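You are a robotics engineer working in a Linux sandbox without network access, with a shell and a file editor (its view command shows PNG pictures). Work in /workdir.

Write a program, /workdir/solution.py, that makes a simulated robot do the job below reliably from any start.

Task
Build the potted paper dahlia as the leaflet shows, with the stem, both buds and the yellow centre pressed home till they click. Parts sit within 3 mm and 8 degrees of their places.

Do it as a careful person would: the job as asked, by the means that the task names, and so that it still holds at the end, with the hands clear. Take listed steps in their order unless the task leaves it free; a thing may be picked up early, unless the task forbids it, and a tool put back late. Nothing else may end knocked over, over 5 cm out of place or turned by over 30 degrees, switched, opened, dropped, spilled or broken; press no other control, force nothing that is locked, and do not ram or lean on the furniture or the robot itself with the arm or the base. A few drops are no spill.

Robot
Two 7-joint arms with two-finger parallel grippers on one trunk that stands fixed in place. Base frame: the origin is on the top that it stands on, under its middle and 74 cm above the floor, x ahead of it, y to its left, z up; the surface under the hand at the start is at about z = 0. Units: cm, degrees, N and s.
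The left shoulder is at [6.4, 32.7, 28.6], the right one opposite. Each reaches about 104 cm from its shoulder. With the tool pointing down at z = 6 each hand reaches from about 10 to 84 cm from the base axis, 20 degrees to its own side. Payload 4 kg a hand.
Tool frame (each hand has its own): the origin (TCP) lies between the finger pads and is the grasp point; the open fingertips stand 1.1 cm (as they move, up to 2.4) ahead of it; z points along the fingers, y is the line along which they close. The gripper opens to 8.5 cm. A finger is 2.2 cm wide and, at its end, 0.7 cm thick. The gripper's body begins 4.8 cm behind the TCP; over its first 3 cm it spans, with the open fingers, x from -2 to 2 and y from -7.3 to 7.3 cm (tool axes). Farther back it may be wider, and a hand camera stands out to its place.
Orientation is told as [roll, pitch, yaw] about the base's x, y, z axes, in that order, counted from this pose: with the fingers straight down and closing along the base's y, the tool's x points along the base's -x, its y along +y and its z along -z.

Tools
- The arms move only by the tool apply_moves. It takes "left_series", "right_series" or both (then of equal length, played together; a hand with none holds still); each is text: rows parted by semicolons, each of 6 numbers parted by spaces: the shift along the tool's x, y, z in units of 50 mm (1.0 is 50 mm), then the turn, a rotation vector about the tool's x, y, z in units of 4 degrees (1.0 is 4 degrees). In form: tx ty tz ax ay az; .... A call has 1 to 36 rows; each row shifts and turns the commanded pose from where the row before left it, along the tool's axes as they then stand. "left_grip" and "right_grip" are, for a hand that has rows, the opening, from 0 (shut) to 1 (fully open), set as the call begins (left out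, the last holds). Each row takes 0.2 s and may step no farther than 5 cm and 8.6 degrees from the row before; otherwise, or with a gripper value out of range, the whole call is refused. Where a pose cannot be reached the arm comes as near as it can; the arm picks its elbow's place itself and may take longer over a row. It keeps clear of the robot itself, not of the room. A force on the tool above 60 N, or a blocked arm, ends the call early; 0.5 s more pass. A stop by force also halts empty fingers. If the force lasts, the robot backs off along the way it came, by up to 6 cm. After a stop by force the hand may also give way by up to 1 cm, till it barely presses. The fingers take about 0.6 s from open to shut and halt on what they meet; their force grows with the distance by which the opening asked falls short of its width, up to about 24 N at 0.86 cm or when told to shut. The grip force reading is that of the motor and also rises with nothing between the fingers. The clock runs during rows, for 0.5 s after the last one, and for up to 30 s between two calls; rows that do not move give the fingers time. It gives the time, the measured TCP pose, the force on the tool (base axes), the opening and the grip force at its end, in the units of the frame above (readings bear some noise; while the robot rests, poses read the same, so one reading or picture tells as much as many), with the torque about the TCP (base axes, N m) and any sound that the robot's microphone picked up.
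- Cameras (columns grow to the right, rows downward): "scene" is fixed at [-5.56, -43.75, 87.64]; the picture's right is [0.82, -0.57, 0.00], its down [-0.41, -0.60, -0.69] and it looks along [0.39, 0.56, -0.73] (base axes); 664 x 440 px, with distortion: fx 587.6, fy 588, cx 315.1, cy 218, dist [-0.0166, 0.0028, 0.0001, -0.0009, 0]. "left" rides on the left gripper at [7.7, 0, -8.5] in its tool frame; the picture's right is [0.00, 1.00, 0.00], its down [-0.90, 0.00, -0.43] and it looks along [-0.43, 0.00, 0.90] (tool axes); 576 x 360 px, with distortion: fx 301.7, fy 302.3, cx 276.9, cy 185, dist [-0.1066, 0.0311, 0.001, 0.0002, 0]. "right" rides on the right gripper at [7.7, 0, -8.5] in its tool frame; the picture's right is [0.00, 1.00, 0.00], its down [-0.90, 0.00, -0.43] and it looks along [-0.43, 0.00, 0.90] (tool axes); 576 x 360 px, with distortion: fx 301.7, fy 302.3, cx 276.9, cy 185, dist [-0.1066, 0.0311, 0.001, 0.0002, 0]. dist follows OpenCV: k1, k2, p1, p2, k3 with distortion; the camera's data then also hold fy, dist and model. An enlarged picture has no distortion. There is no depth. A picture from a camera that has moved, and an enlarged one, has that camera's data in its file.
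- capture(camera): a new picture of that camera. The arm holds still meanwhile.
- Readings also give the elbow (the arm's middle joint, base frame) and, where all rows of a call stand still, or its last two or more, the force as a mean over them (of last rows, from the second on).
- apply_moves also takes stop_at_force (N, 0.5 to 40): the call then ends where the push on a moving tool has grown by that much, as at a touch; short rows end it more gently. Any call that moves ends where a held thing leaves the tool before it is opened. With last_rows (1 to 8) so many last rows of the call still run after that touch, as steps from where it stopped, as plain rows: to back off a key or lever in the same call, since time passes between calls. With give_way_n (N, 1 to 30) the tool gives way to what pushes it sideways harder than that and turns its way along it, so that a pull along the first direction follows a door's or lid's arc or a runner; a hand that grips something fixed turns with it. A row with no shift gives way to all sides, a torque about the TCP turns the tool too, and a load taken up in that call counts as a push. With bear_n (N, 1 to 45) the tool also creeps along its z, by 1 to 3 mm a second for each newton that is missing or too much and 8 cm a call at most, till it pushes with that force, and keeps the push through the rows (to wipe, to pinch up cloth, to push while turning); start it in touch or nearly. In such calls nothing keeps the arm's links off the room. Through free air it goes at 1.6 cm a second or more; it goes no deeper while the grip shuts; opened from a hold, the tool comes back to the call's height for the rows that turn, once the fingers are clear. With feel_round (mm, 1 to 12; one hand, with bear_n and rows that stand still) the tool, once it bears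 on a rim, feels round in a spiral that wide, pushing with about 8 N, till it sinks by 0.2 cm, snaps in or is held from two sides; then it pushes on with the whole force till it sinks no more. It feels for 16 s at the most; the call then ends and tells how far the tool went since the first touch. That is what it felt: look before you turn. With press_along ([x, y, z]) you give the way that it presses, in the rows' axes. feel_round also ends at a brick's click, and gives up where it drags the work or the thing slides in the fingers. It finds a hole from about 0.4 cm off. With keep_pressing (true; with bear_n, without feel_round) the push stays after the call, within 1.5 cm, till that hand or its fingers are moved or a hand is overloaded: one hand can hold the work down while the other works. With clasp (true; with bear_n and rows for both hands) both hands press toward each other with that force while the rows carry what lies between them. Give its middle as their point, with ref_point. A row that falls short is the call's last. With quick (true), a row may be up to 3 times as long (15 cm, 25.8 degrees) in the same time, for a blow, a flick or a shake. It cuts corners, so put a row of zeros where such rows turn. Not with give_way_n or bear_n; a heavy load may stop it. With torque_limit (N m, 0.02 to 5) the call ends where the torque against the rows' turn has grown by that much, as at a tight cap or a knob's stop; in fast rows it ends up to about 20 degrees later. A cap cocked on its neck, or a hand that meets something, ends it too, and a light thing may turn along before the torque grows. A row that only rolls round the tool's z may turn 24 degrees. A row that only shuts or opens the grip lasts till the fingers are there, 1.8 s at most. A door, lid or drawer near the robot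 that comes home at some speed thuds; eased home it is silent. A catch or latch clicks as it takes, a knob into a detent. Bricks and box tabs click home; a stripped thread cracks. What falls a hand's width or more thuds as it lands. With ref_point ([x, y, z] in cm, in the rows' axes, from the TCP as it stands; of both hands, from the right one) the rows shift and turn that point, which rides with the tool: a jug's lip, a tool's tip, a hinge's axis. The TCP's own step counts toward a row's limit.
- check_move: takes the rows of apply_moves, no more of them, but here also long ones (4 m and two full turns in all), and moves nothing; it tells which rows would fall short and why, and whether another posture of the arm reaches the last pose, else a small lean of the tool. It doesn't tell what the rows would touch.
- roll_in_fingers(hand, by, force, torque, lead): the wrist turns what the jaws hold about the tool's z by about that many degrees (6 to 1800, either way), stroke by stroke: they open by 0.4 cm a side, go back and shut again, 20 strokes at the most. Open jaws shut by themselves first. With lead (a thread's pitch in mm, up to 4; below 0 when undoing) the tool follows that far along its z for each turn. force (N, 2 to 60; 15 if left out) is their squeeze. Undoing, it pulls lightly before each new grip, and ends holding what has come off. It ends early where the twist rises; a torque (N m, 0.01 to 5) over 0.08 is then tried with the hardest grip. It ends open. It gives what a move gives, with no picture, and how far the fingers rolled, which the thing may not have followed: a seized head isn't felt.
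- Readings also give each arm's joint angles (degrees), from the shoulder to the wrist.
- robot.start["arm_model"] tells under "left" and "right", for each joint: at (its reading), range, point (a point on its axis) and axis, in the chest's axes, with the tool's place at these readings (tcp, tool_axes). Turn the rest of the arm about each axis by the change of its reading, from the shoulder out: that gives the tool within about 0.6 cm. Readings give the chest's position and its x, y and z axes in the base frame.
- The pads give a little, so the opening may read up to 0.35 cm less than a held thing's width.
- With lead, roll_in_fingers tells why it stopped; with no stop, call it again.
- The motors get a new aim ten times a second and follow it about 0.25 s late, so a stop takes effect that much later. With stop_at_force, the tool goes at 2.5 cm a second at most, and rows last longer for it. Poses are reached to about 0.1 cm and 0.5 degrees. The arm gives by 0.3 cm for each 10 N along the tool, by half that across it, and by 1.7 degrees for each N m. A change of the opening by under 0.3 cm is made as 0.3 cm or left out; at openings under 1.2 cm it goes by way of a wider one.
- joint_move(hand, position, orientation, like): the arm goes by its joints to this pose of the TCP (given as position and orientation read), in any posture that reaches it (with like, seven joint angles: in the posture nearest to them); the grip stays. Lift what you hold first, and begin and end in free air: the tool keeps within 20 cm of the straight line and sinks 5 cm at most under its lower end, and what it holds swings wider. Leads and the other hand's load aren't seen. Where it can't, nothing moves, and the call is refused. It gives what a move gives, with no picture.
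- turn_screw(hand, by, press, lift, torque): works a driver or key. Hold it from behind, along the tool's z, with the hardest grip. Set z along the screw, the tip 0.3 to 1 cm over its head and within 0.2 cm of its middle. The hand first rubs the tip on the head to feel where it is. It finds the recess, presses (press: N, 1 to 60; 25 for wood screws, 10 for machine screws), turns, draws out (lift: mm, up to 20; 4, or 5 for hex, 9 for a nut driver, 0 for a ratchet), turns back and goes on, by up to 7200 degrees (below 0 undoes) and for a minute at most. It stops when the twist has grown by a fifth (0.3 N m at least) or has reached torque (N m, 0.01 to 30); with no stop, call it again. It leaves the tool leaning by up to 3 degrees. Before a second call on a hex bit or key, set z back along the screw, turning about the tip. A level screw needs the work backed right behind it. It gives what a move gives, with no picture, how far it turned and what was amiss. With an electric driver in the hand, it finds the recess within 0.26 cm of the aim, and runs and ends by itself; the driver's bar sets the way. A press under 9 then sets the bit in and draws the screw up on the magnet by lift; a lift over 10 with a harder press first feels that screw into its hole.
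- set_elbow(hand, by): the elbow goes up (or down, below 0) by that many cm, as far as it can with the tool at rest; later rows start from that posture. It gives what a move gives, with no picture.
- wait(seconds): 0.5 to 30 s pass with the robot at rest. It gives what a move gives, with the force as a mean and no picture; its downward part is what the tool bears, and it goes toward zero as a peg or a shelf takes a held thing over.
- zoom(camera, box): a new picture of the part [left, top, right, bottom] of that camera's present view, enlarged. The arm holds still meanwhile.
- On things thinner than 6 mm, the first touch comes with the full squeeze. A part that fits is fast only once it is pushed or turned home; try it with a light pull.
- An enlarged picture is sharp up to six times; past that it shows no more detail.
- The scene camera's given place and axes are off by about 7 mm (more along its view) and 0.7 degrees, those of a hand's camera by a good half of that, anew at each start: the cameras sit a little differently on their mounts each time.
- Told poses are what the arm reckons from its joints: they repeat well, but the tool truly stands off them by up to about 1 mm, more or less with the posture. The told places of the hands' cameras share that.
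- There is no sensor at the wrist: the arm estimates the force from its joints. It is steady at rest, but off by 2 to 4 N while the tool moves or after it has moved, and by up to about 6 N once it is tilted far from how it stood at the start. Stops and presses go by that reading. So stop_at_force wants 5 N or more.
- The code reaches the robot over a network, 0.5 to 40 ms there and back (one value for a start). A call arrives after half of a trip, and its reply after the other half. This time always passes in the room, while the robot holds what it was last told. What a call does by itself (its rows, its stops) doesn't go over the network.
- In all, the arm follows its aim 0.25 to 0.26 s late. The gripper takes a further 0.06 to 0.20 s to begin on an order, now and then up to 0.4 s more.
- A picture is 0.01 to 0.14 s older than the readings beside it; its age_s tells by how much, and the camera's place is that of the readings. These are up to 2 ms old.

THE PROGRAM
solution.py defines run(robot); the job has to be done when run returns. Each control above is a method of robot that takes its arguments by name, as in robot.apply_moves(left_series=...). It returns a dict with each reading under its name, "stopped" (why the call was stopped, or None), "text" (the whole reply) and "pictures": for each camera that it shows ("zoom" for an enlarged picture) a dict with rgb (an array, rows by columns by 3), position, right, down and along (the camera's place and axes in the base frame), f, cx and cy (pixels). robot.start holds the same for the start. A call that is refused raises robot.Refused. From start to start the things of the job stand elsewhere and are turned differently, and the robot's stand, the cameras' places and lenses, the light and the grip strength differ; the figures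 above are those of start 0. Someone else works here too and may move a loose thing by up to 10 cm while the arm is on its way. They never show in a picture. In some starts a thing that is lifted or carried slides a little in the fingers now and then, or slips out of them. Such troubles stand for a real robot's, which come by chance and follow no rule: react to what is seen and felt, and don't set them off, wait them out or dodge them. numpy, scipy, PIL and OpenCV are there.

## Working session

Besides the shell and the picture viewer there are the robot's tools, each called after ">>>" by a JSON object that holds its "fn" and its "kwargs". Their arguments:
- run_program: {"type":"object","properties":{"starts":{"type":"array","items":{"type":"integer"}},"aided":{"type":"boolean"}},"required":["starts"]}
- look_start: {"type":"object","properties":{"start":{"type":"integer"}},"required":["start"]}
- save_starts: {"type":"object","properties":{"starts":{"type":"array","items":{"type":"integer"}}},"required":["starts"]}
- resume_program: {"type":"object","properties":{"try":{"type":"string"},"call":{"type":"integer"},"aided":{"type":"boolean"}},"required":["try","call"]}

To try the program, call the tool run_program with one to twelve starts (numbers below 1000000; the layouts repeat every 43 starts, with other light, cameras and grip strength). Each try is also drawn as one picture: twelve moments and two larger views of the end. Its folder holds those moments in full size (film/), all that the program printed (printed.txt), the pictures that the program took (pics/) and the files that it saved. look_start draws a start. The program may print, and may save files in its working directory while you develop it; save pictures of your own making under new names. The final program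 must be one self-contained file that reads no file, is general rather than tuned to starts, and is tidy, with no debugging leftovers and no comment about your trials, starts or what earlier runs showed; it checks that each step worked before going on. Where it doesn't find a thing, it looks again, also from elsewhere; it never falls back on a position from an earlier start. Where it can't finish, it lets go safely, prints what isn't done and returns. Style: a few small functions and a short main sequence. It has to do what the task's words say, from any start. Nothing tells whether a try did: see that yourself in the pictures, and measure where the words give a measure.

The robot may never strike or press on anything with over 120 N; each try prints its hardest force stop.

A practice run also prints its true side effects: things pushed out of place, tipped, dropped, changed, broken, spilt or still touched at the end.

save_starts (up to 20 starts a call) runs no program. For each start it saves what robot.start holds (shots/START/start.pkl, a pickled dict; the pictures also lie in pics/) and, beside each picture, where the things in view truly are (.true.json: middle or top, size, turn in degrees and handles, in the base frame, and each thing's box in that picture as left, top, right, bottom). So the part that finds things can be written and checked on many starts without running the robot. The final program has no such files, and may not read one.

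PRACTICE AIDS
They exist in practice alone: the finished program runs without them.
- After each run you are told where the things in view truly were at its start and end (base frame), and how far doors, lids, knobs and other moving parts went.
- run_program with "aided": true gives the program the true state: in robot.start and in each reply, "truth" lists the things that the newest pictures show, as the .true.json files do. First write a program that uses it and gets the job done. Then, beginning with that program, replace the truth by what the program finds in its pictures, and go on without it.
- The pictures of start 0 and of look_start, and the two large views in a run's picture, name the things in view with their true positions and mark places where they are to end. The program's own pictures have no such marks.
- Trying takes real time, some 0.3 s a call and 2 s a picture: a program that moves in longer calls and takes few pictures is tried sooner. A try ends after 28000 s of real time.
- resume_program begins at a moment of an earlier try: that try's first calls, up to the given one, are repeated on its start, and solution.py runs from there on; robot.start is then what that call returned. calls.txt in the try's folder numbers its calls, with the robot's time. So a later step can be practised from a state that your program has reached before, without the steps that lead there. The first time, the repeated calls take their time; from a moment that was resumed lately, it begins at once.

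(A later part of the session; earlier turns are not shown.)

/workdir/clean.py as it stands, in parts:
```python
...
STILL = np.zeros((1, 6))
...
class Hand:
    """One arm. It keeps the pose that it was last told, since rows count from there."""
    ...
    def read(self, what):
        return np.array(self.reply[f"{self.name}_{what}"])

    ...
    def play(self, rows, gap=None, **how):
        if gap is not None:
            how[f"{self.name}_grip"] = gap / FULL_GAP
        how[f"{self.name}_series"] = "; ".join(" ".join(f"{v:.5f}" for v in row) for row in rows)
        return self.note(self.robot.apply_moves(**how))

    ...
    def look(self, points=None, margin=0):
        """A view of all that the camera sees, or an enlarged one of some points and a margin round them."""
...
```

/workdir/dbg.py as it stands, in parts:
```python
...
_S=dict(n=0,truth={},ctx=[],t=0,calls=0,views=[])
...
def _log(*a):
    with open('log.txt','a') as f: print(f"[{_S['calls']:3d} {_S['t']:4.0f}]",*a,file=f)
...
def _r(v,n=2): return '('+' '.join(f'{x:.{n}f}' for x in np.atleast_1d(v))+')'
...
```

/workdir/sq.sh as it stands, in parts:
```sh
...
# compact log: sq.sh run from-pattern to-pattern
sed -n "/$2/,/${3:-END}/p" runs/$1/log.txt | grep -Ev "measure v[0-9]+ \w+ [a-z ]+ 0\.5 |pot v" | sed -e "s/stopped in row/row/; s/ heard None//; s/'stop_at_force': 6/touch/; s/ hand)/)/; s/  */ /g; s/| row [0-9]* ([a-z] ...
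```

View /workdir/pics/m1.png

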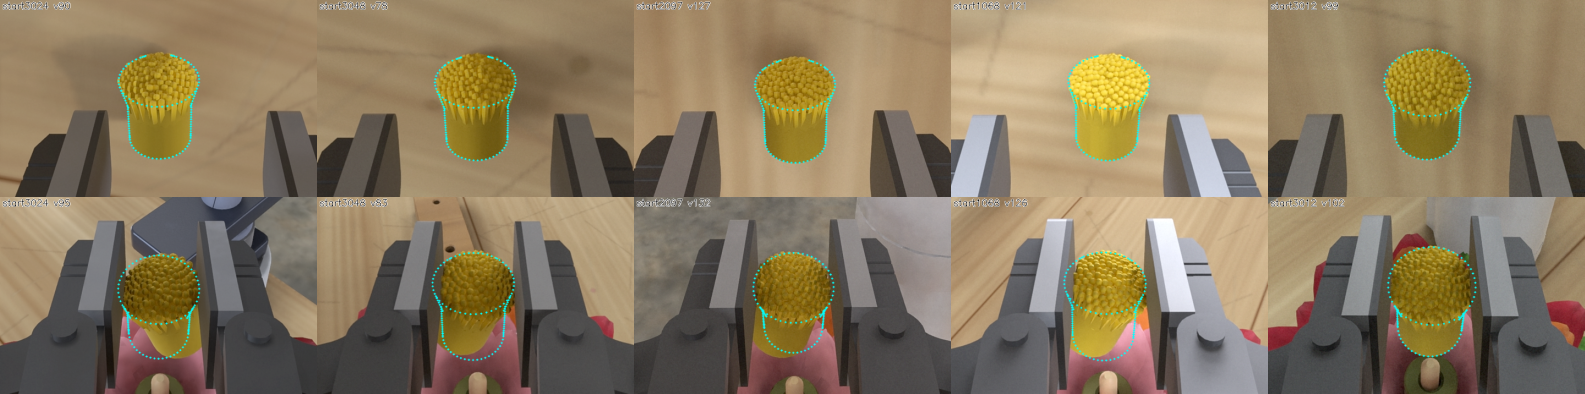

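```bash
cd /workdir && cat >> dbg.py <<'E'
_gr=Hand.grip
def _gr2(s,gap):
    g=_gr(s,gap)
    if gap==0 and s.wood is not None and g>.01 or gap==0 and 'take' in _S['ctx']: _log('   shut gap',g,'force',s.read('finger_force'),'at',_r(s.read('position')),'F',_r(s.read('wrist_force'),0))
    return g
Hand.grip=_gr2
E
cat > x11.py <<'E'
def _run(robot):
    h=min([Hand(robot,1),Hand(robot,-1)],key=lambda h:h.aim[0][2]); h.wood=np.zeros(3)
    print(h.read('finger_gap'),h.read('finger_force'),h.read('position'),h.read('wrist_force'))
    h.look(h.aim[0]+h.aim[1]@(0,0,2.4),2.5)
    for i in range(2):
        h.play(STILL); print(h.read('finger_gap'),h.read('finger_force'),h.read('position'),h.read('wrist_force'))
E
cat clean.py dbg.py x11.py > solution.py; for s in 1 4 26; do echo == $s; sed -n '/EXP dropped/,$p' runs/050_start$s/log.txt | grep -E "EXP|fallen|TAKE|PUT|TROUBLE|ring 0.3|ring 0.15|FORCE" | sed -e "s/stopped in row/row/; s/ heard None//; s/'stop_at_force': 6/touch/; s/ hand)/)/; s/  */ /g; s/| row [0-9]* ([a-z]*): FORCE//" | cut -c1-140 | head -34; done
```

```text
== 1
[202 404] EXP dropped leaf ring off 6.8 h 4.2
[202 404] TROUBLE build_in dropped on purpose
[209 427] fallen v66 leaf ring q 0.00 mid (37.87 2.02 1.35) tilt 171 az 78 ERR (0.27 -0.58 0.65) tilt 180 yaw 145.0
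[220 448] fallen v73 leaf ring q 0.00 mid (37.81 2.49 1.27) tilt 173 az 66 ERR (0.21 -0.11 0.57) tilt 180 yaw 145.0
[221 448] fallen v74 leaf ring q 0.00 mid (33.40 -1.51 18.63) tilt 137 az 45 ERR (-4.20 -4.11 17.93) tilt 180 yaw 145.0
[232 492] fallen v79 leaf ring q 0.00 mid (37.93 2.03 0.82) tilt 173 az 111 ERR (0.33 -0.57 0.12) tilt 180 yaw 145.0
[238 506] fallen v82 leaf ring q 0.00 mid (37.88 2.52 0.83) tilt 176 az 79 ERR (0.28 -0.08 0.13) tilt 180 yaw 145.0
[244 527] fallen v85 leaf ring q 0.00 mid (37.65 2.77 0.64) tilt 179 az -42 ERR (0.05 0.17 -0.06) tilt 180 yaw 145.0
[245 527] fallen v86 leaf ring q 0.00 mid (32.21 4.13 0.84) tilt 127 az -71 ERR (-5.39 1.53 0.14) tilt 180 yaw 145.0
[246 527] fallen v87 leaf ring q 0.00 mid (36.66 -1.54 0.97) tilt 119 az -34 ERR (-0.94 -4.14 0.27) tilt 180 yaw 145.0
[249 536] fallen v89 leaf ring q 0.00 mid (38.11 2.42 0.64) tilt 177 az 105 ERR (0.51 -0.18 -0.06) tilt 180 yaw 145.0
[252 546] fallen v91 leaf ring q 0.00 mid (37.61 2.25 0.58) tilt 176 az -52 ERR (0.01 -0.35 -0.12) tilt 180 yaw 145.0
[256 566] fallen v93 leaf ring q 0.54 mid (37.85 2.31 0.35) tilt 178 az 104 ERR (0.25 -0.29 -0.35) tilt 180 yaw 145.0
[256 566] TAKE leaf ring 1 cost 10.1 width 1.8 lean 156 (37.9 2.6 3.3)
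[260 590] measure v94 left leaf ring 0.3 q 0.51 mid (37.84 2.30 0.76) tilt 177 az 87 ERR (0.24 -0.30 0.06) tilt 180 yaw 145.0
[262 592] measure v95 left leaf ring 0.15 q 0.46 mid (37.85 2.34 0.76) tilt 178 az 100 ERR (0.25 -0.26 0.06) tilt 180 yaw 145.0
[265 596] left {touch} (37.85 2.60 3.69) F (-0 1 2) gap 2.32 
[267 598] TROUBLE take the fingers missed the leaf ring
[275 614] fallen v98 leaf ring q 0.00 mid (38.04 1.96 0.83) tilt 174 az 88 ERR (0.34 -0.54 0.13) tilt 180 yaw 146.0
[285 633] fallen v105 leaf ring q 0.00 mid (37.98 2.36 0.89) tilt 174 az 61 ERR (0.28 -0.14 0.19) tilt 180 yaw 146.0
[296 676] fallen v110 leaf ring q 0.00 mid (38.09 1.93 0.85) tilt 174 az 87 ERR (0.39 -0.57 0.15) tilt 180 yaw 146.0
[302 690] fallen v113 leaf ring q 0.00 mid (38.04 2.40 0.83) tilt 175 az 83 ERR (0.34 -0.10 0.13) tilt 180 yaw 146.0
[308 711] fallen v116 leaf ring q 0.00 mid (37.85 2.89 0.87) tilt 178 az -75 ERR (0.15 0.39 0.17) tilt 180 yaw 146.0
[309 711] fallen v117 leaf ring q 0.00 mid (37.10 -1.48 0.98) tilt 119 az -32 ERR (-0.60 -3.98 0.28) tilt 180 yaw 146.0
[312 718] fallen v119 leaf ring q 0.00 mid (38.27 2.36 0.60) tilt 176 az 120 ERR (0.57 -0.14 -0.10) tilt 180 yaw 146.0
[315 729] fallen v121 leaf ring q 0.00 mid (37.65 2.22 0.68) tilt 176 az -53 ERR (-0.05 -0.28 -0.02) tilt 180 yaw 146.0
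[319 748] fallen v123 leaf ring q 0.53 mid (37.96 2.21 0.30) tilt 178 az 103 ERR (0.26 -0.29 -0.40) tilt 180 yaw 146.0
[319 748] TAKE leaf ring 1 cost 10.5 width 1.8 lean 148 (38.2 2.8 3.1)
[323 772] measure v124 left leaf ring 0.3 q 0.46 mid (37.99 2.20 0.71) tilt 176 az 76 ERR (0.29 -0.30 0.01) tilt 180 yaw 146.0
[325 773] measure v125 left leaf ring 0.15 q 0.49 mid (37.99 2.21 0.71) tilt 176 az 76 ERR (0.29 -0.29 0.01) tilt 180 yaw 146.0
[328 778] left {touch} (38.31 2.92 3.60) F (0 1 3) gap 2.36 
[330 780] TROUBLE take the fingers missed the leaf ring
[338 795] fallen v128 leaf ring q 0.00 mid (38.12 1.51 0.97) tilt 172 az 64 ERR (0.32 -0.49 0.27) tilt 180 yaw 150.0
[348 814] fallen v135 leaf ring q 0.00 mid (38.04 1.90 1.23) tilt 171 az 67 ERR (0.24 -0.10 0.53) tilt 180 yaw 150.0
== 4
[260 482] EXP dropped large ring off 7.8 h 6.0
[260 482] TROUBLE build_in dropped on purpose
[266 504] fallen v86 large ring q 0.53 mid (48.31 -4.66 2.50) tilt 175 az -139 ERR (-0.09 -0.26 0.50) tilt 172 yaw -58.0
[281 528] TAKE large ring 1 cost 7.1 width 1.8 lean 140 (47.3 -5.3 5.9)
[285 552] measure v97 left large ring 0.3 q 0.56 mid (48.41 -4.56 2.18) tilt 174 az -144 ERR (0.01 -0.16 0.18) tilt 172 yaw -58.0
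[287 553] measure v98 left large ring 0.15 q 0.53 mid (48.38 -4.53 2.16) tilt 175 az -144 ERR (-0.02 -0.13 0.16) tilt 172 yaw -58.0
[290 558] left {touch} (47.39 -5.15 5.56) F (0 1 3) gap 2.35 
[292 560] TROUBLE take the fingers missed the large ring
[299 584] fallen v100 large ring q 0.00 mid (49.72 -5.26 2.09) tilt 173 az -165 ERR (0.12 -0.26 -0.01) tilt 172 yaw -65.0
[309 601] fallen v107 large ring q 0.54 mid (49.42 -4.81 2.54) tilt 173 az -139 ERR (-0.18 0.19 0.44) tilt 172 yaw -65.0
[313 606] TAKE large ring 1 cost 7.2 width 1.8 lean 148 (48.6 -5.2 6.0)
[317 631] measure v111 left large ring 0.3 q 0.57 mid (49.58 -4.98 2.28) tilt 174 az -139 ERR (-0.02 0.02 0.18) tilt 172 yaw -65.0
[319 632] measure v112 left large ring 0.15 q 0.54 mid (49.53 -5.11 2.28) tilt 175 az -136 ERR (-0.07 -0.11 0.18) tilt 172 yaw -65.0
[322 637] left {touch} (48.85 -5.53 5.77) F (1 0 1) gap 2.32 
[325 640] TROUBLE take the large ring slipped out of the fingers
[332 664] fallen v114 large ring q 0.46 mid (49.77 -5.69 2.88) tilt 174 az -159 ERR (-0.23 -0.19 0.78) tilt 172 yaw -65.0
[345 684] TAKE large ring 1 cost 9.6 width 1.8 lean 156 (49.2 -5.9 6.4)
[349 708] measure v124 left large ring 0.3 q 0.56 mid (49.96 -5.52 2.23) tilt 176 az -152 ERR (-0.04 -0.02 0.13) tilt 172 yaw -65.0
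[351 709] measure v125 left large ring 0.15 q 0.50 mid (49.91 -5.60 2.19) tilt 176 az -135 ERR (-0.09 -0.10 0.09) tilt 172 yaw -65.0
[354 714] left {touch} (49.58 -5.96 5.79) F (2 1 2) gap 2.32 
[356 716] TROUBLE take the fingers missed the large ring
[363 739] fallen v127 large ring q 0.00 mid (51.23 -6.56 1.30) tilt 167 az 158 ERR (0.53 -0.56 -0.80) tilt 172 yaw -69.0
[374 758] fallen v135 large ring q 0.54 mid (50.47 -5.91 2.64) tilt 173 az -138 ERR (-0.23 0.09 0.54) tilt 172 yaw -69.0
[378 763] TAKE large ring 1 cost 11.1 width 1.8 lean 140 (49.3 -6.4 6.0)
[382 788] measure v139 left large ring 0.3 q 0.58 mid (50.72 -6.03 2.25) tilt 174 az -139 ERR (0.02 -0.03 0.15) tilt 172 yaw -69.0
[384 789] measure v140 left large ring 0.15 q 0.55 mid (50.66 -6.11 2.18) tilt 174 az -140 ERR (-0.04 -0.11 0.08) tilt 172 yaw -69.0
[387 794] left {touch} (49.58 -6.57 5.65) F (0 1 2) gap 2.41 
[389 796] TROUBLE take the fingers missed the large ring
[396 819] fallen v142 large ring q 0.00 mid (50.92 -6.08 2.57) tilt 174 az 178 ERR (-0.18 -0.28 0.57) tilt 172 yaw -67.0
[406 836] fallen v149 large ring q 0.54 mid (50.92 -5.65 2.55) tilt 172 az -146 ERR (-0.18 0.15 0.55) tilt 172 yaw -67.0
[410 842] TAKE large ring 1 cost 11.2 width 1.8 lean 148 (50.1 -6.2 6.0)
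[414 867] measure v153 left large ring 0.3 q 0.58 mid (51.12 -5.89 2.28) tilt 174 az -150 ERR (0.02 -0.09 0.28) tilt 172 yaw -67.0
[416 868] measure v154 left large ring 0.15 q 0.55 mid (51.01 -5.93 2.13) tilt 175 az -148 ERR (-0.09 -0.13 0.13) tilt 172 yaw -67.0
[419 873] left {touch} (50.30 -6.37 5.67) F (2 1 2) gap 2.41 
== 26
[207 373] EXP dropped leaf ring off 5.0 h 4.4
[207 373] TROUBLE build_in dropped on purpose
[214 387] fallen v98 leaf ring q 0.00 mid (34.91 18.09 1.23) tilt 179 az 25 ERR (-0.49 -0.11 -0.07) tilt 174 yaw 11.0
[239 451] fallen v113 leaf ring q 0.00 mid (34.93 18.01 1.29) tilt 180 az -58 ERR (-0.47 -0.19 -0.01) tilt 174 yaw 11.0
[252 485] fallen v120 leaf ring q 0.00 mid (35.05 18.37 1.17) tilt 169 az -63 ERR (-0.35 0.17 -0.13) tilt 174 yaw 11.0
[257 490] fallen v124 leaf ring q 0.00 mid (35.15 18.11 1.41) tilt 178 az -29 ERR (-0.25 -0.09 0.11) tilt 174 yaw 11.0
[258 490] fallen v125 leaf ring q 0.00 mid (33.64 14.08 1.45) tilt 142 az -157 ERR (-1.76 -4.12 0.15) tilt 174 yaw 11.0
[262 503] fallen v128 leaf ring q 0.46 mid (34.91 18.31 1.00) tilt 174 az -53 ERR (-0.49 0.11 -0.30) tilt 174 yaw 11.0
[262 503] TAKE leaf ring 1 cost 15.8 width 1.8 lean 140 (35.1 18.9 3.8)
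[265 517] measure v129 left leaf ring 0.3 q 0.42 mid (34.95 18.12 1.39) tilt 174 az -61 ERR (-0.45 -0.08 0.09) tilt 174 yaw 11.0
[267 518] measure v130 left leaf ring 0.15 q 0.46 mid (34.91 18.16 1.37) tilt 175 az -56 ERR (-0.49 -0.04 0.07) tilt 174 yaw 11.0
[270 524] left {touch} (35.07 18.78 4.20) F (0 2 1) gap 2.31 
[276 538] PUT DOWN leaf ring (36.5 34.3 8.5)
[286 550] fallen v133 leaf ring q 0.00 mid (31.19 42.28 0.98) tilt 172 az -55 ERR (-0.41 0.38 -0.92) tilt 170 yaw 64.0
[290 556] fallen v136 leaf ring q 0.00 mid (31.32 41.35 1.88) tilt 175 az -172 ERR (-0.28 -0.55 -0.02) tilt 170 yaw 64.0
[300 586] fallen v141 leaf ring q 0.00 mid (31.46 41.66 2.06) tilt 171 az 122 ERR (-0.14 -0.24 0.16) tilt 170 yaw 64.0
[304 592] fallen v144 leaf ring q 0.00 mid (31.34 41.77 1.40) tilt 175 az -58 ERR (-0.26 -0.13 -0.50) tilt 170 yaw 64.0
[308 603] fallen v147 leaf ring q 0.49 mid (31.26 41.94 1.43) tilt 172 az -42 ERR (-0.34 0.04 -0.47) tilt 170 yaw 64.0
[308 603] TROUBLE build_in no hand can bring the leaf ring to its place
[313 616] fallen v150 leaf ring q 0.54 mid (31.19 41.99 1.21) tilt 173 az -56 ERR (-0.41 0.09 -0.69) tilt 170 yaw 64.0
[327 643] TAKE leaf ring -1 cost 6.7 width 1.8 lean 140 (31.8 41.0 3.8)
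[330 654] measure v161 right leaf ring 0.3 q 0.49 mid (31.30 41.58 1.83) tilt 173 az -50 ERR (-0.30 -0.32 -0.07) tilt 170 yaw 64.0
[332 655] measure v162 right leaf ring 0.15 q 0.48 mid (31.32 41.57 1.85) tilt 174 az -53 ERR (-0.28 -0.33 -0.05) tilt 170 yaw 64.0
[335 660] right {touch} (31.95 40.62 4.46) F (-0 -1 -1) gap 2.4 
[338 663] TROUBLE take the leaf ring slipped out of the fingers
[345 680] fallen v165 leaf ring q 0.55 mid (27.33 44.78 1.04) tilt 172 az -84 ERR (-0.47 0.28 -0.76) tilt 170 yaw 53.0
[360 708] TAKE leaf ring -1 cost 10.7 width 1.8 lean 140 (28.0 43.8 3.7)
[363 720] measure v176 right leaf ring 0.3 q 0.51 mid (27.52 44.23 1.79) tilt 172 az -87 ERR (-0.28 -0.27 -0.01) tilt 170 yaw 53.0
[365 722] measure v177 right leaf ring 0.15 q 0.49 mid (27.57 44.18 1.77) tilt 173 az -87 ERR (-0.23 -0.32 -0.03) tilt 170 yaw 53.0
[369 728] TROUBLE take the fingers missed the leaf ring
[376 744] fallen v180 leaf ring q 0.55 mid (24.78 47.44 1.02) tilt 172 az -79 ERR (-0.52 0.24 -0.78) tilt 170 yaw 61.0
[391 772] TAKE leaf ring -1 cost 14.7 width 1.8 lean 140 (25.3 46.3 3.6)
[394 783] measure v191 right leaf ring 0.3 q 0.45 mid (25.06 46.85 1.96) tilt 169 az -74 ERR (-0.24 -0.35 0.16) tilt 170 yaw 61.0
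[396 784] measure v192 right leaf ring 0.15 q 0.46 mid (24.99 46.83 1.86) tilt 169 az -72 ERR (-0.31 -0.37 0.06) tilt 170 yaw 61.0
```

>>> {"fn": "resume_program", "kwargs": {"try": "048_start3028", "call": 151}}

```text
start 3028: the program ran to its end; ended at 262 s after 3 calls; force stops 0; side effects: dahlia leaves is still touched; picture: runs/051_start3028/film.png
truly, at the start (base frame, cm): plaster-filled pot middle [32.7, 8.1, 3.8], turned 80.0 degrees; leaf ring middle [43.0, 40.2, 0.7], turned 1.0 degrees; large petal ring middle [19.7, -13.6, 1.3], turned -68.0 degrees; medium petal ring middle [23.0, 29.4, 1.6], turned -8.0 degrees; small petal ring middle [18.8, 17.6, 1.6], turned -15.0 degrees; dahlia stem middle [43.7, -14.5, 8.6], turned -82.0 degrees; dahlia bud middle [48.9, 16.8, 0.8], turned 28.0 degrees; dahlia bud middle [47.7, 10.6, 0.8], turned 147.0 degrees; dahlia centre middle [32.0, 28.3, 1.0], turned 76.0 degrees; drilled block middle [43.7, -14.5, 1.4], turned -82.0 degrees; ribbon reel middle [63.5, 61.5, 1.1], turned -90.0 degrees; leaflet middle [69.0, 11.8, 13.3], turned -91.0 degrees; crepe fold middle [72.0, 60.0, 1.8], turned -89.0 degrees; ribbon reel middle [61.5, 68.5, 1.1], turned -90.0 degrees; crepe fold middle [72.0, 60.0, 0.6], turned -94.0 degrees; ribbon reel middle [56.0, 74.0, 1.1], turned -90.0 degrees
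truly, at the end (base frame, cm): plaster-filled pot middle [32.7, 8.1, 3.8], turned 80.0 degrees; leaf ring middle [38.2, 45.9, 0.7], turned 1.0 degrees; large petal ring middle [19.7, -13.6, 1.3], turned -68.0 degrees; medium petal ring middle [23.0, 29.4, 1.6], turned -8.0 degrees; small petal ring middle [18.8, 17.6, 1.6], turned -15.0 degrees; dahlia stem middle [32.7, 8.1, 13.3], turned -38.0 degrees; dahlia bud middle [33.2, 11.1, 8.8], turned 45.0 degrees; dahlia bud middle [32.2, 5.2, 8.8], turned -58.0 degrees; dahlia centre middle [32.0, 28.3, 1.0], turned 76.0 degrees; ribbon reel middle [63.5, 61.5, 1.1], turned -90.0 degrees; ribbon reel middle [61.5, 68.5, 1.1], turned -90.0 degrees; crepe fold middle [72.0, 60.0, 1.8], turned -89.0 degrees; crepe fold middle [72.0, 60.0, 0.6], turned -94.0 degrees; ribbon reel middle [56.0, 74.0, 1.1], turned -90.0 degrees; leaflet middle [69.0, 11.8, 13.3], turned -91.0 degrees; ribbon reel middle [63.0, 75.0, 1.1], turned -90.0 degrees
0.0 25.4 [42.37 40.39  2.74] [0.4 0.5 0.3]
0.0 26.0 [42.37 40.39  2.74] [0.5 0.4 0.3]
0.0 25.4 [42.37 40.39  2.74] [0.6 0.5 0.4]
```

```bash
cd /workdir && ./mk.sh && wc -l src/*.py clean.py && cat src/g_steps.py
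```

```text
1240 clean.py
   127 src/a_model.py
   178 src/b_plan.py
   161 src/c_hand.py
   206 src/d_edges.py
   119 src/e_find.py
   137 src/f_bench.py
   312 src/g_steps.py
  1240 clean.py
  2480 total
# ---------------------------------------------------------------- taking, moving and building in

# A held part: the grasp, its pose in the tool when it was taken and when it was last seen, and where it lay.
Load = namedtuple("Load", "kind grasp taken held origin")


def tool_pose(axes, held, goal):
    """The pose of the tool, turned the least from `axes`, at which a part held so is at a goal."""
    axes = swing(axes @ held.axis, goal.axis) @ axes
    return goal.foot - axes @ held.foot, axes


def check_grip(hand):
    """Measures how the part lies in the fingers: it may have shifted as they shut, and slid down since."""
    kind, grip, (position, axes) = hand.load.kind, hand.load.grasp.grip, hand.pose()
    taken, seen = (Pose(position + axes @ held.foot, axes @ held.axis) for held in (hand.load.taken, hand.load.held))
    view, pivot = hand.look(outline(kind, taken), 1.8), taken.at(grip.hold)
    aside = np.cross(unit(taken.at(grip.hold / 2) - view.eye), axes[:, 1])
    pads = axes[:, 1]
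    free = freedoms([0.05 * pads, (0.05 if kind is STEM else 0.15) * aside, 0.25 * UP],
                    [(1.5 if kind is STEM else 4) * pads, (2.5 if grip.frail else 0.8) * np.cross(pads, taken.axis)])
    slides = np.arange(0, 4, 0.5) if kind is STEM else [0, 0]
    guesses = [seen] + [Pose(taken.at(-slide * taken.axis[2]), taken.axis) for slide in slides]
    pose, match = max((fit_round(view, SHAPES[kind], guess, pivot, free) for guess in guesses), key=lambda f: f[1])
    if match < 0.15:
        raise Trouble(f"the {kind.name} does not lie in the fingers as it should")
    if match > 0.24:
        hand.load = hand.load._replace(held=Pose((pose.foot - position) @ axes, pose.axis @ axes))


def take(bench, part, grasp):
    """Takes a part from the table and lifts it to cruising height; gives the hand."""
    kind, (_, grip, held, visit) = part.kind, grasp
    bench.tried[visit.side, held.axis.tobytes()] += 1
    bench.loose.remove(part)
    hand, pose, way = bench.use(visit.side), part.pose, unit(visit.path[4] - visit.path[5])
    hand.approach(visit, grip.opening)
    for slack, least, distance in ((0.3, GOOD_MATCH, 4), (0.15, 0.22, 3)):
        pose, match = measure(hand, kind, pose, slack)
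        if match < least:
            raise Trouble(f"the {kind.name} is no longer where it was")
        position, axes = tool_pose(visit.axes, held, pose)
        hand.move(position + distance * way, axes)
    if hand.touch(position + 0.8 * way, step=0.5) > 0.3 or hand.touch(position - grip.sink * way) > 0.4 + grip.sink:
        raise Trouble(f"something is in the way of the fingers at the {kind.name}")
    if hand.reply["stopped"]:
        hand.follow(hand.aim[0] + (-0.2 if grip.sink else 0.05) * way, axes, 0.5)
    gap = hand.squeeze(grip.width) if grip.frail else hand.grip(0)
    if abs(gap - grip.width + 0.1) > 0.25 + grip.width / 10 or hand.read("finger_force") < 5:
        raise Trouble(f"the fingers missed the {kind.name}")
    held = Pose((pose.foot - hand.pose()[0]) @ axes, held.axis)
    hand.load = Load(kind, grasp, held, held, pose)
    bench.suspects |= {kind} & set(RINGS)
    hand.move(position + 4 * way, step=1.5)
    hand.move(visit.path[3::-1])
    return hand


def carry(hand, goals, posts):
    """Brings the held part to 10 cm from the goal that is easiest to reach; gives that goal and the visit."""
    load = hand.load
    visits = [plan_visit(hand.side, load.kind, load.grasp.grip.release(), load.held, goal, posts) for goal in goals]
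    goal, visit = min(zip(goals, visits), key=lambda plan: plan[1].cost)
    if not np.isfinite(visit.cost):
        raise Trouble(f"the {load.kind.name} can't be brought to its place as it is held")
    hand.approach(visit)
    return goal, visit


def let_go(hand):
    grip, hand.load = hand.load.grasp.grip, None
    hand.grip(grip.release())


def put_down(bench, hand, spot, visit):
    """From 10 cm above a spot, sets the held part down on the table."""
    position, axes = tool_pose(hand.aim[1], hand.load.held, spot)
    way = unit(visit.path[4] - visit.path[5])
    hand.move(position + 4 * way, axes)
    if hand.touch(position + 0.8 * way, step=0.5) < 0.3:
        hand.touch(position - 0.1 * way)
    let_go(hand)
    hand.move(hand.aim[0] + 4 * way, step=1.5)
    hand.move(visit.path[3::-1], gap=FULL_GAP)
    bench.scan(hand)


def fresh_grasps(bench, part, grips, done):
    """The ways to take a part once so many others are in; those that have been tried in vain cost more."""
    grasps = plan_grasps(part.kind, grips, part.pose, bench.posts(done, part))
    return [g._replace(cost=g.cost + 4 * bench.tried[g.visit.side, g.held.axis.tobytes()]) for g in grasps]


def plan_part(bench, part, done):
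    """The best grasp for building in a part once so many others are in."""
    kind, grasps = part.kind, fresh_grasps(bench, part, part.kind.grips, done)
    return plan_transfer(kind, grasps, bench.seats(kind), bench.posts_at_seat(kind, done, part))


def on_edge(kind, place, way):
    """The pose in which a ring stands on its rim so that, once let go, it sinks back onto its base at a place."""
    dip = np.radians(max(35 - 5 * kind.radius, -2))
    height = kind.radius * np.cos(dip) + (kind.length - 0.3) * np.sin(dip) + 0.3
    return Pose(place + 0.6 * kind.radius * way + height * UP, np.cos(dip) * way - np.sin(dip) * UP)


def free_spots(bench, part):
    """Poses on open table in which to leave a part so that it could be built in, the roomiest first."""
    kind, done = part.kind, max(ORDER.index(part.kind), bench.done)
    posts = [(x, y, radius, 0, 30) for x, y, radius, _, _ in bench.posts(done, part) + bench.posts(bench.done, part)]
    places = np.stack(np.meshgrid(np.arange(22, 50, 3.0), np.arange(-39, 40, 3.0), 0), -1).reshape(-1, 3)
    room = np.minimum(clearance(places + UP, max(kind.radius, kind.length / 2), posts + ROBOT_POSTS), 7)
    room -= np.linalg.norm(places - (35, bench.pot[1] / 2, 0), axis=1) / 15
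    pose = Pose(0 * UP, UP) if kind in RINGS else part.pose
    middle = pose.at(kind.length / 2) * (1, 1, 0)
    for place in places[np.argsort(-room)[:12:2]]:
        for spin in turn(UP, [0, 60, -60, 120, -120, 180] if part.pose.axis[2] < 0.6 else [0]):
            spot = Pose(place + spin @ (pose.foot - middle), spin @ pose.axis)
            if plan_part(bench, Part(kind, spot), done).cost < 19:
                yield on_edge(kind, place, spin @ X) if kind in RINGS and part.pose.axis[2] < 0 else spot


def make_room(bench):
    """Moves each part that could not be built in as it lies, when its turn comes, onto open table."""
    for part in list(bench.loose):
        kind, posts = part.kind, bench.posts(bench.done, part)
        if kind is STEM and not part.pose.lies():
            continue
        if plan_part(bench, part, max(ORDER.index(kind), bench.done)).cost > 25:
            grips = (BY_STUB,) if kind in RINGS and part.pose.axis[2] < 0 else kind.spare_grips or kind.grips
            grasps = fresh_grasps(bench, part, grips, bench.done)
            for spot in free_spots(bench, part) if grasps else ():
                grasp = plan_transfer(kind, grasps, [spot], posts)
                if np.isfinite(grasp.cost):
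                    hand = take(bench, part, grasp)
                    put_down(bench, hand, *carry(hand, [spot], posts))
                    break


def sight_seat(bench, hand, seat, mouth):
    """Measures where the socket or the dowel's tip is, from just above it; gives the seat below it.

    A held ring hides the dowel, so the hand steps aside with it where there is room.
    """
    kind = hand.load.kind
    tip, (hover, axes) = np.r_[seat.foot[:2], mouth], hand.aim
    views = [] if kind in RINGS else [hand.look(tip, 2)]
    for side in (1, -1) if kind in RINGS else ():
        place, load = tip - axes @ (6.5, 10.5 * side, 8.5), load_balls(kind, hand.load.held) + (0, 0, 0, 1)
        path = np.array([[hover, place, place]])
        if np.isfinite(best_visit(hand.side, path, axes[None], 2, bench.posts(bench.done), load).cost):
            if hand.follow(place, axes, 3.5):
                views.append(hand.look([tip, seat.foot], 1.8))
            hand.move(hover)
    if not views:
        return seat
    shape, free = SOCKETS.get(kind) or dowel(kind.seat), freedoms([0.35 * X, 0.35 * Y])
    fits = [fit_round(view, shape, Pose(tip * (1, 1, 0), UP), tip, free) for view in views]
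    places = [pose.foot for pose, match in fits if match > 0.15]
    if not places:
        raise Trouble("the pot is no longer where it was")
    return Pose(np.mean(places, 0) + kind.seat * UP, UP)


def enter(bench, hand, seat):
    """Gets the held part into its socket, or onto the dowel, and as far down as it goes freely; the stem goes home."""
    kind = hand.load.kind
    mouth = POT.length if kind in (STEM, BUD) else DOWEL_TOP
    depth = mouth - kind.seat
    play = depth - 1.5 if kind in RINGS else 0.4  # a ring that binds on the dowel slides down once it is let go
    hand.clicked = False
    for attempt in range(4):
        position, axes = tool_pose(hand.aim[1], hand.load.held, seat)
        hand.move(hand.aim[0], axes)
        if hand.touch(position + (depth + 3) * UP, step=0.5) > 0.5:
            raise Trouble("something is in the way above the pot")
        expected, seat = seat, sight_seat(bench, hand, seat, mouth)
        bench.pot = bench.pot + seat.foot - expected.foot
        check_grip(hand)
        position, axes = tool_pose(hand.aim[1], hand.load.held, seat)
        hand.move(position + (depth + 0.6) * UP, axes, step=1.5)
        lowest = position + (depth - 1 if kind in (BUD, CENTRE) else 0) * UP
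        hand.touch(lowest)
        if hand.read("position")[2] > position[2] + depth - 0.5 and attempt:
            hand.press(8, rows=3, feel_round=5)
        if hand.read("position")[2] < position[2] + depth - 0.5:
            if kind is STEM or hand.read("position")[2] > lowest[2] + 0.4:
                hand.press(30 if kind is STEM else 8)
            if hand.clicked if kind is STEM else hand.read("position")[2] < lowest[2] + play:
                return seat
        hand.move(np.r_[hand.aim[0][:2], position[2] + depth + 1.5], step=1.5)
    raise Trouble(f"the {kind.name} does not go in")


def press_home(hand, kind, seat):
    """Presses on a part that stands in its place, with the lowest spot of the shut fingers, till it clicks."""
    axes = hand.aim[1]
    corner = -1.1 * np.clip(4 * axes[2, 0], -1, 1), 0, fingertip(0) - axes[2, 0] ** 2
    position = seat.at(kind.length) - axes @ corner
    hand.move(position + 2.5 * UP, step=1.5)
    hand.grip(0)
    hand.touch(position - 0.6 * UP)
    for force in (18, 24, 30) if hand.reply["stopped"] else ():
        hand.press(force)
        if hand.clicked:
            return hand.move(hand.aim[0] + 2 * UP, step=1.5)
    raise Trouble(f"the {kind.name} does not click home")


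def fetch_and_set(bench, kind):
    """Fetches a part and sets it in its place; gives that place."""
    bench.find(kind)
    make_room(bench)
    bench.find(kind)
    plans = [(part, plan_part(bench, part, bench.done)) for part in bench.loose if part.kind is kind]
    part, grasp = min(plans, key=lambda plan: plan[1].cost)
    if not np.isfinite(grasp.cost):
        raise Trouble(f"no hand can bring the {kind.name} to its place")
    hand = take(bench, part, grasp)
    check_grip(hand)
    seat, visit = carry(hand, bench.seats(kind), bench.posts_at_seat(kind, bench.done))
    seat = enter(bench, hand, seat)
    let_go(hand)
    if kind in (BUD, CENTRE):
        press_home(hand, kind, seat)
    else:
        hand.move(hand.aim[0] + 8 * UP, step=1.5)
    hand.move(visit.path[3::-1])
    return seat


def finish_in_place(bench, kind):
    """Looks whether a part that has left the fingers stands in its place; if so, sends it home and gives the place."""
    grip, posts = kind.grips[0], bench.posts_at_seat(kind, bench.done)
    for seat in bench.seats(kind):
        above = Pose(seat.at(3.0 * (kind is STEM)), UP)
        visit = min((plan_visit(side, kind, grip.release(), held, above, posts)
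                     for held in grip.poses() for side in (1, -1)), key=lambda visit: np.floor(visit.cost / 5))
        if not np.isfinite(visit.cost):
            continue
        hand = bench.use(visit.side)
        hand.approach(visit, FULL_GAP)
        pose, match = measure(hand, kind, Pose(seat.at(0.2), UP), 0.2, rise=0.2)
        found = match > 0.22 and placements([hand.look()], marks_round(kind, UP)[:1], pose.foot[None], [0])[0].any()
        if found and kind not in RINGS:
            hand.clicked = False
            hand.grip(0)
            press_home(hand, kind, pose)
        hand.move(visit.path[3::-1])
        if found:
            return pose
    return None


def build_in(bench, kind):
    """Builds in the next part."""
    if bench.pot is None:
        bench.find(POT)
    seat = bench.tried and bench.lacks(kind) and finish_in_place(bench, kind) or fetch_and_set(bench, kind)
    bench.sockets.discard(round((seat.foot - bench.pot) @ bench.row / SOCKET_PITCH))
    bench.done += 1
    bench.tried.clear()


def clear_hands(bench):
    """Puts back what a hand still holds, and lifts both hands clear."""
    for hand in bench.hands.values():
        if hand.load:
            hand.approach(hand.load.grasp.visit)
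            put_down(bench, hand, hand.load.origin, hand.load.grasp.visit)
        elif hand.aim[0][2] < CRUISE - 11:
            hand.grip(np.clip(hand.read("finger_gap") + 0.7, 2.4, FULL_GAP))
        hand.rise()


def persist(bench, kind):
    """Builds in a part, taking stock anew after each mishap; false if it can't be done."""
    for attempt in range(6):
        try:
            if attempt or not bench.done:
                clear_hands(bench)
                bench.survey()
            build_in(bench, kind)
            return True
        except Trouble as trouble:
            print(trouble)
    return False


def withdraw(bench):
    """Leaves both hands empty and out of the way; a part that can't be put back is let down where it is."""
    for attempt in range(4):
        try:
            for hand in bench.hands.values():
                if hand.load and attempt > 1:
                    hand.touch(hand.aim[0] * (1, 1, 0), step=0.5)
                    let_go(hand)
            clear_hands(bench)
            for hand in bench.hands.values():
                hand.park()
            return
        except Trouble as trouble:
            print(trouble)


def run(robot):
    bench = Bench(robot)
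    for kind in ORDER:
        if not persist(bench, kind):
            print("not built in:", ", ".join(left.name for left in ORDER[bench.done:]))
            break
    withdraw(bench)
```

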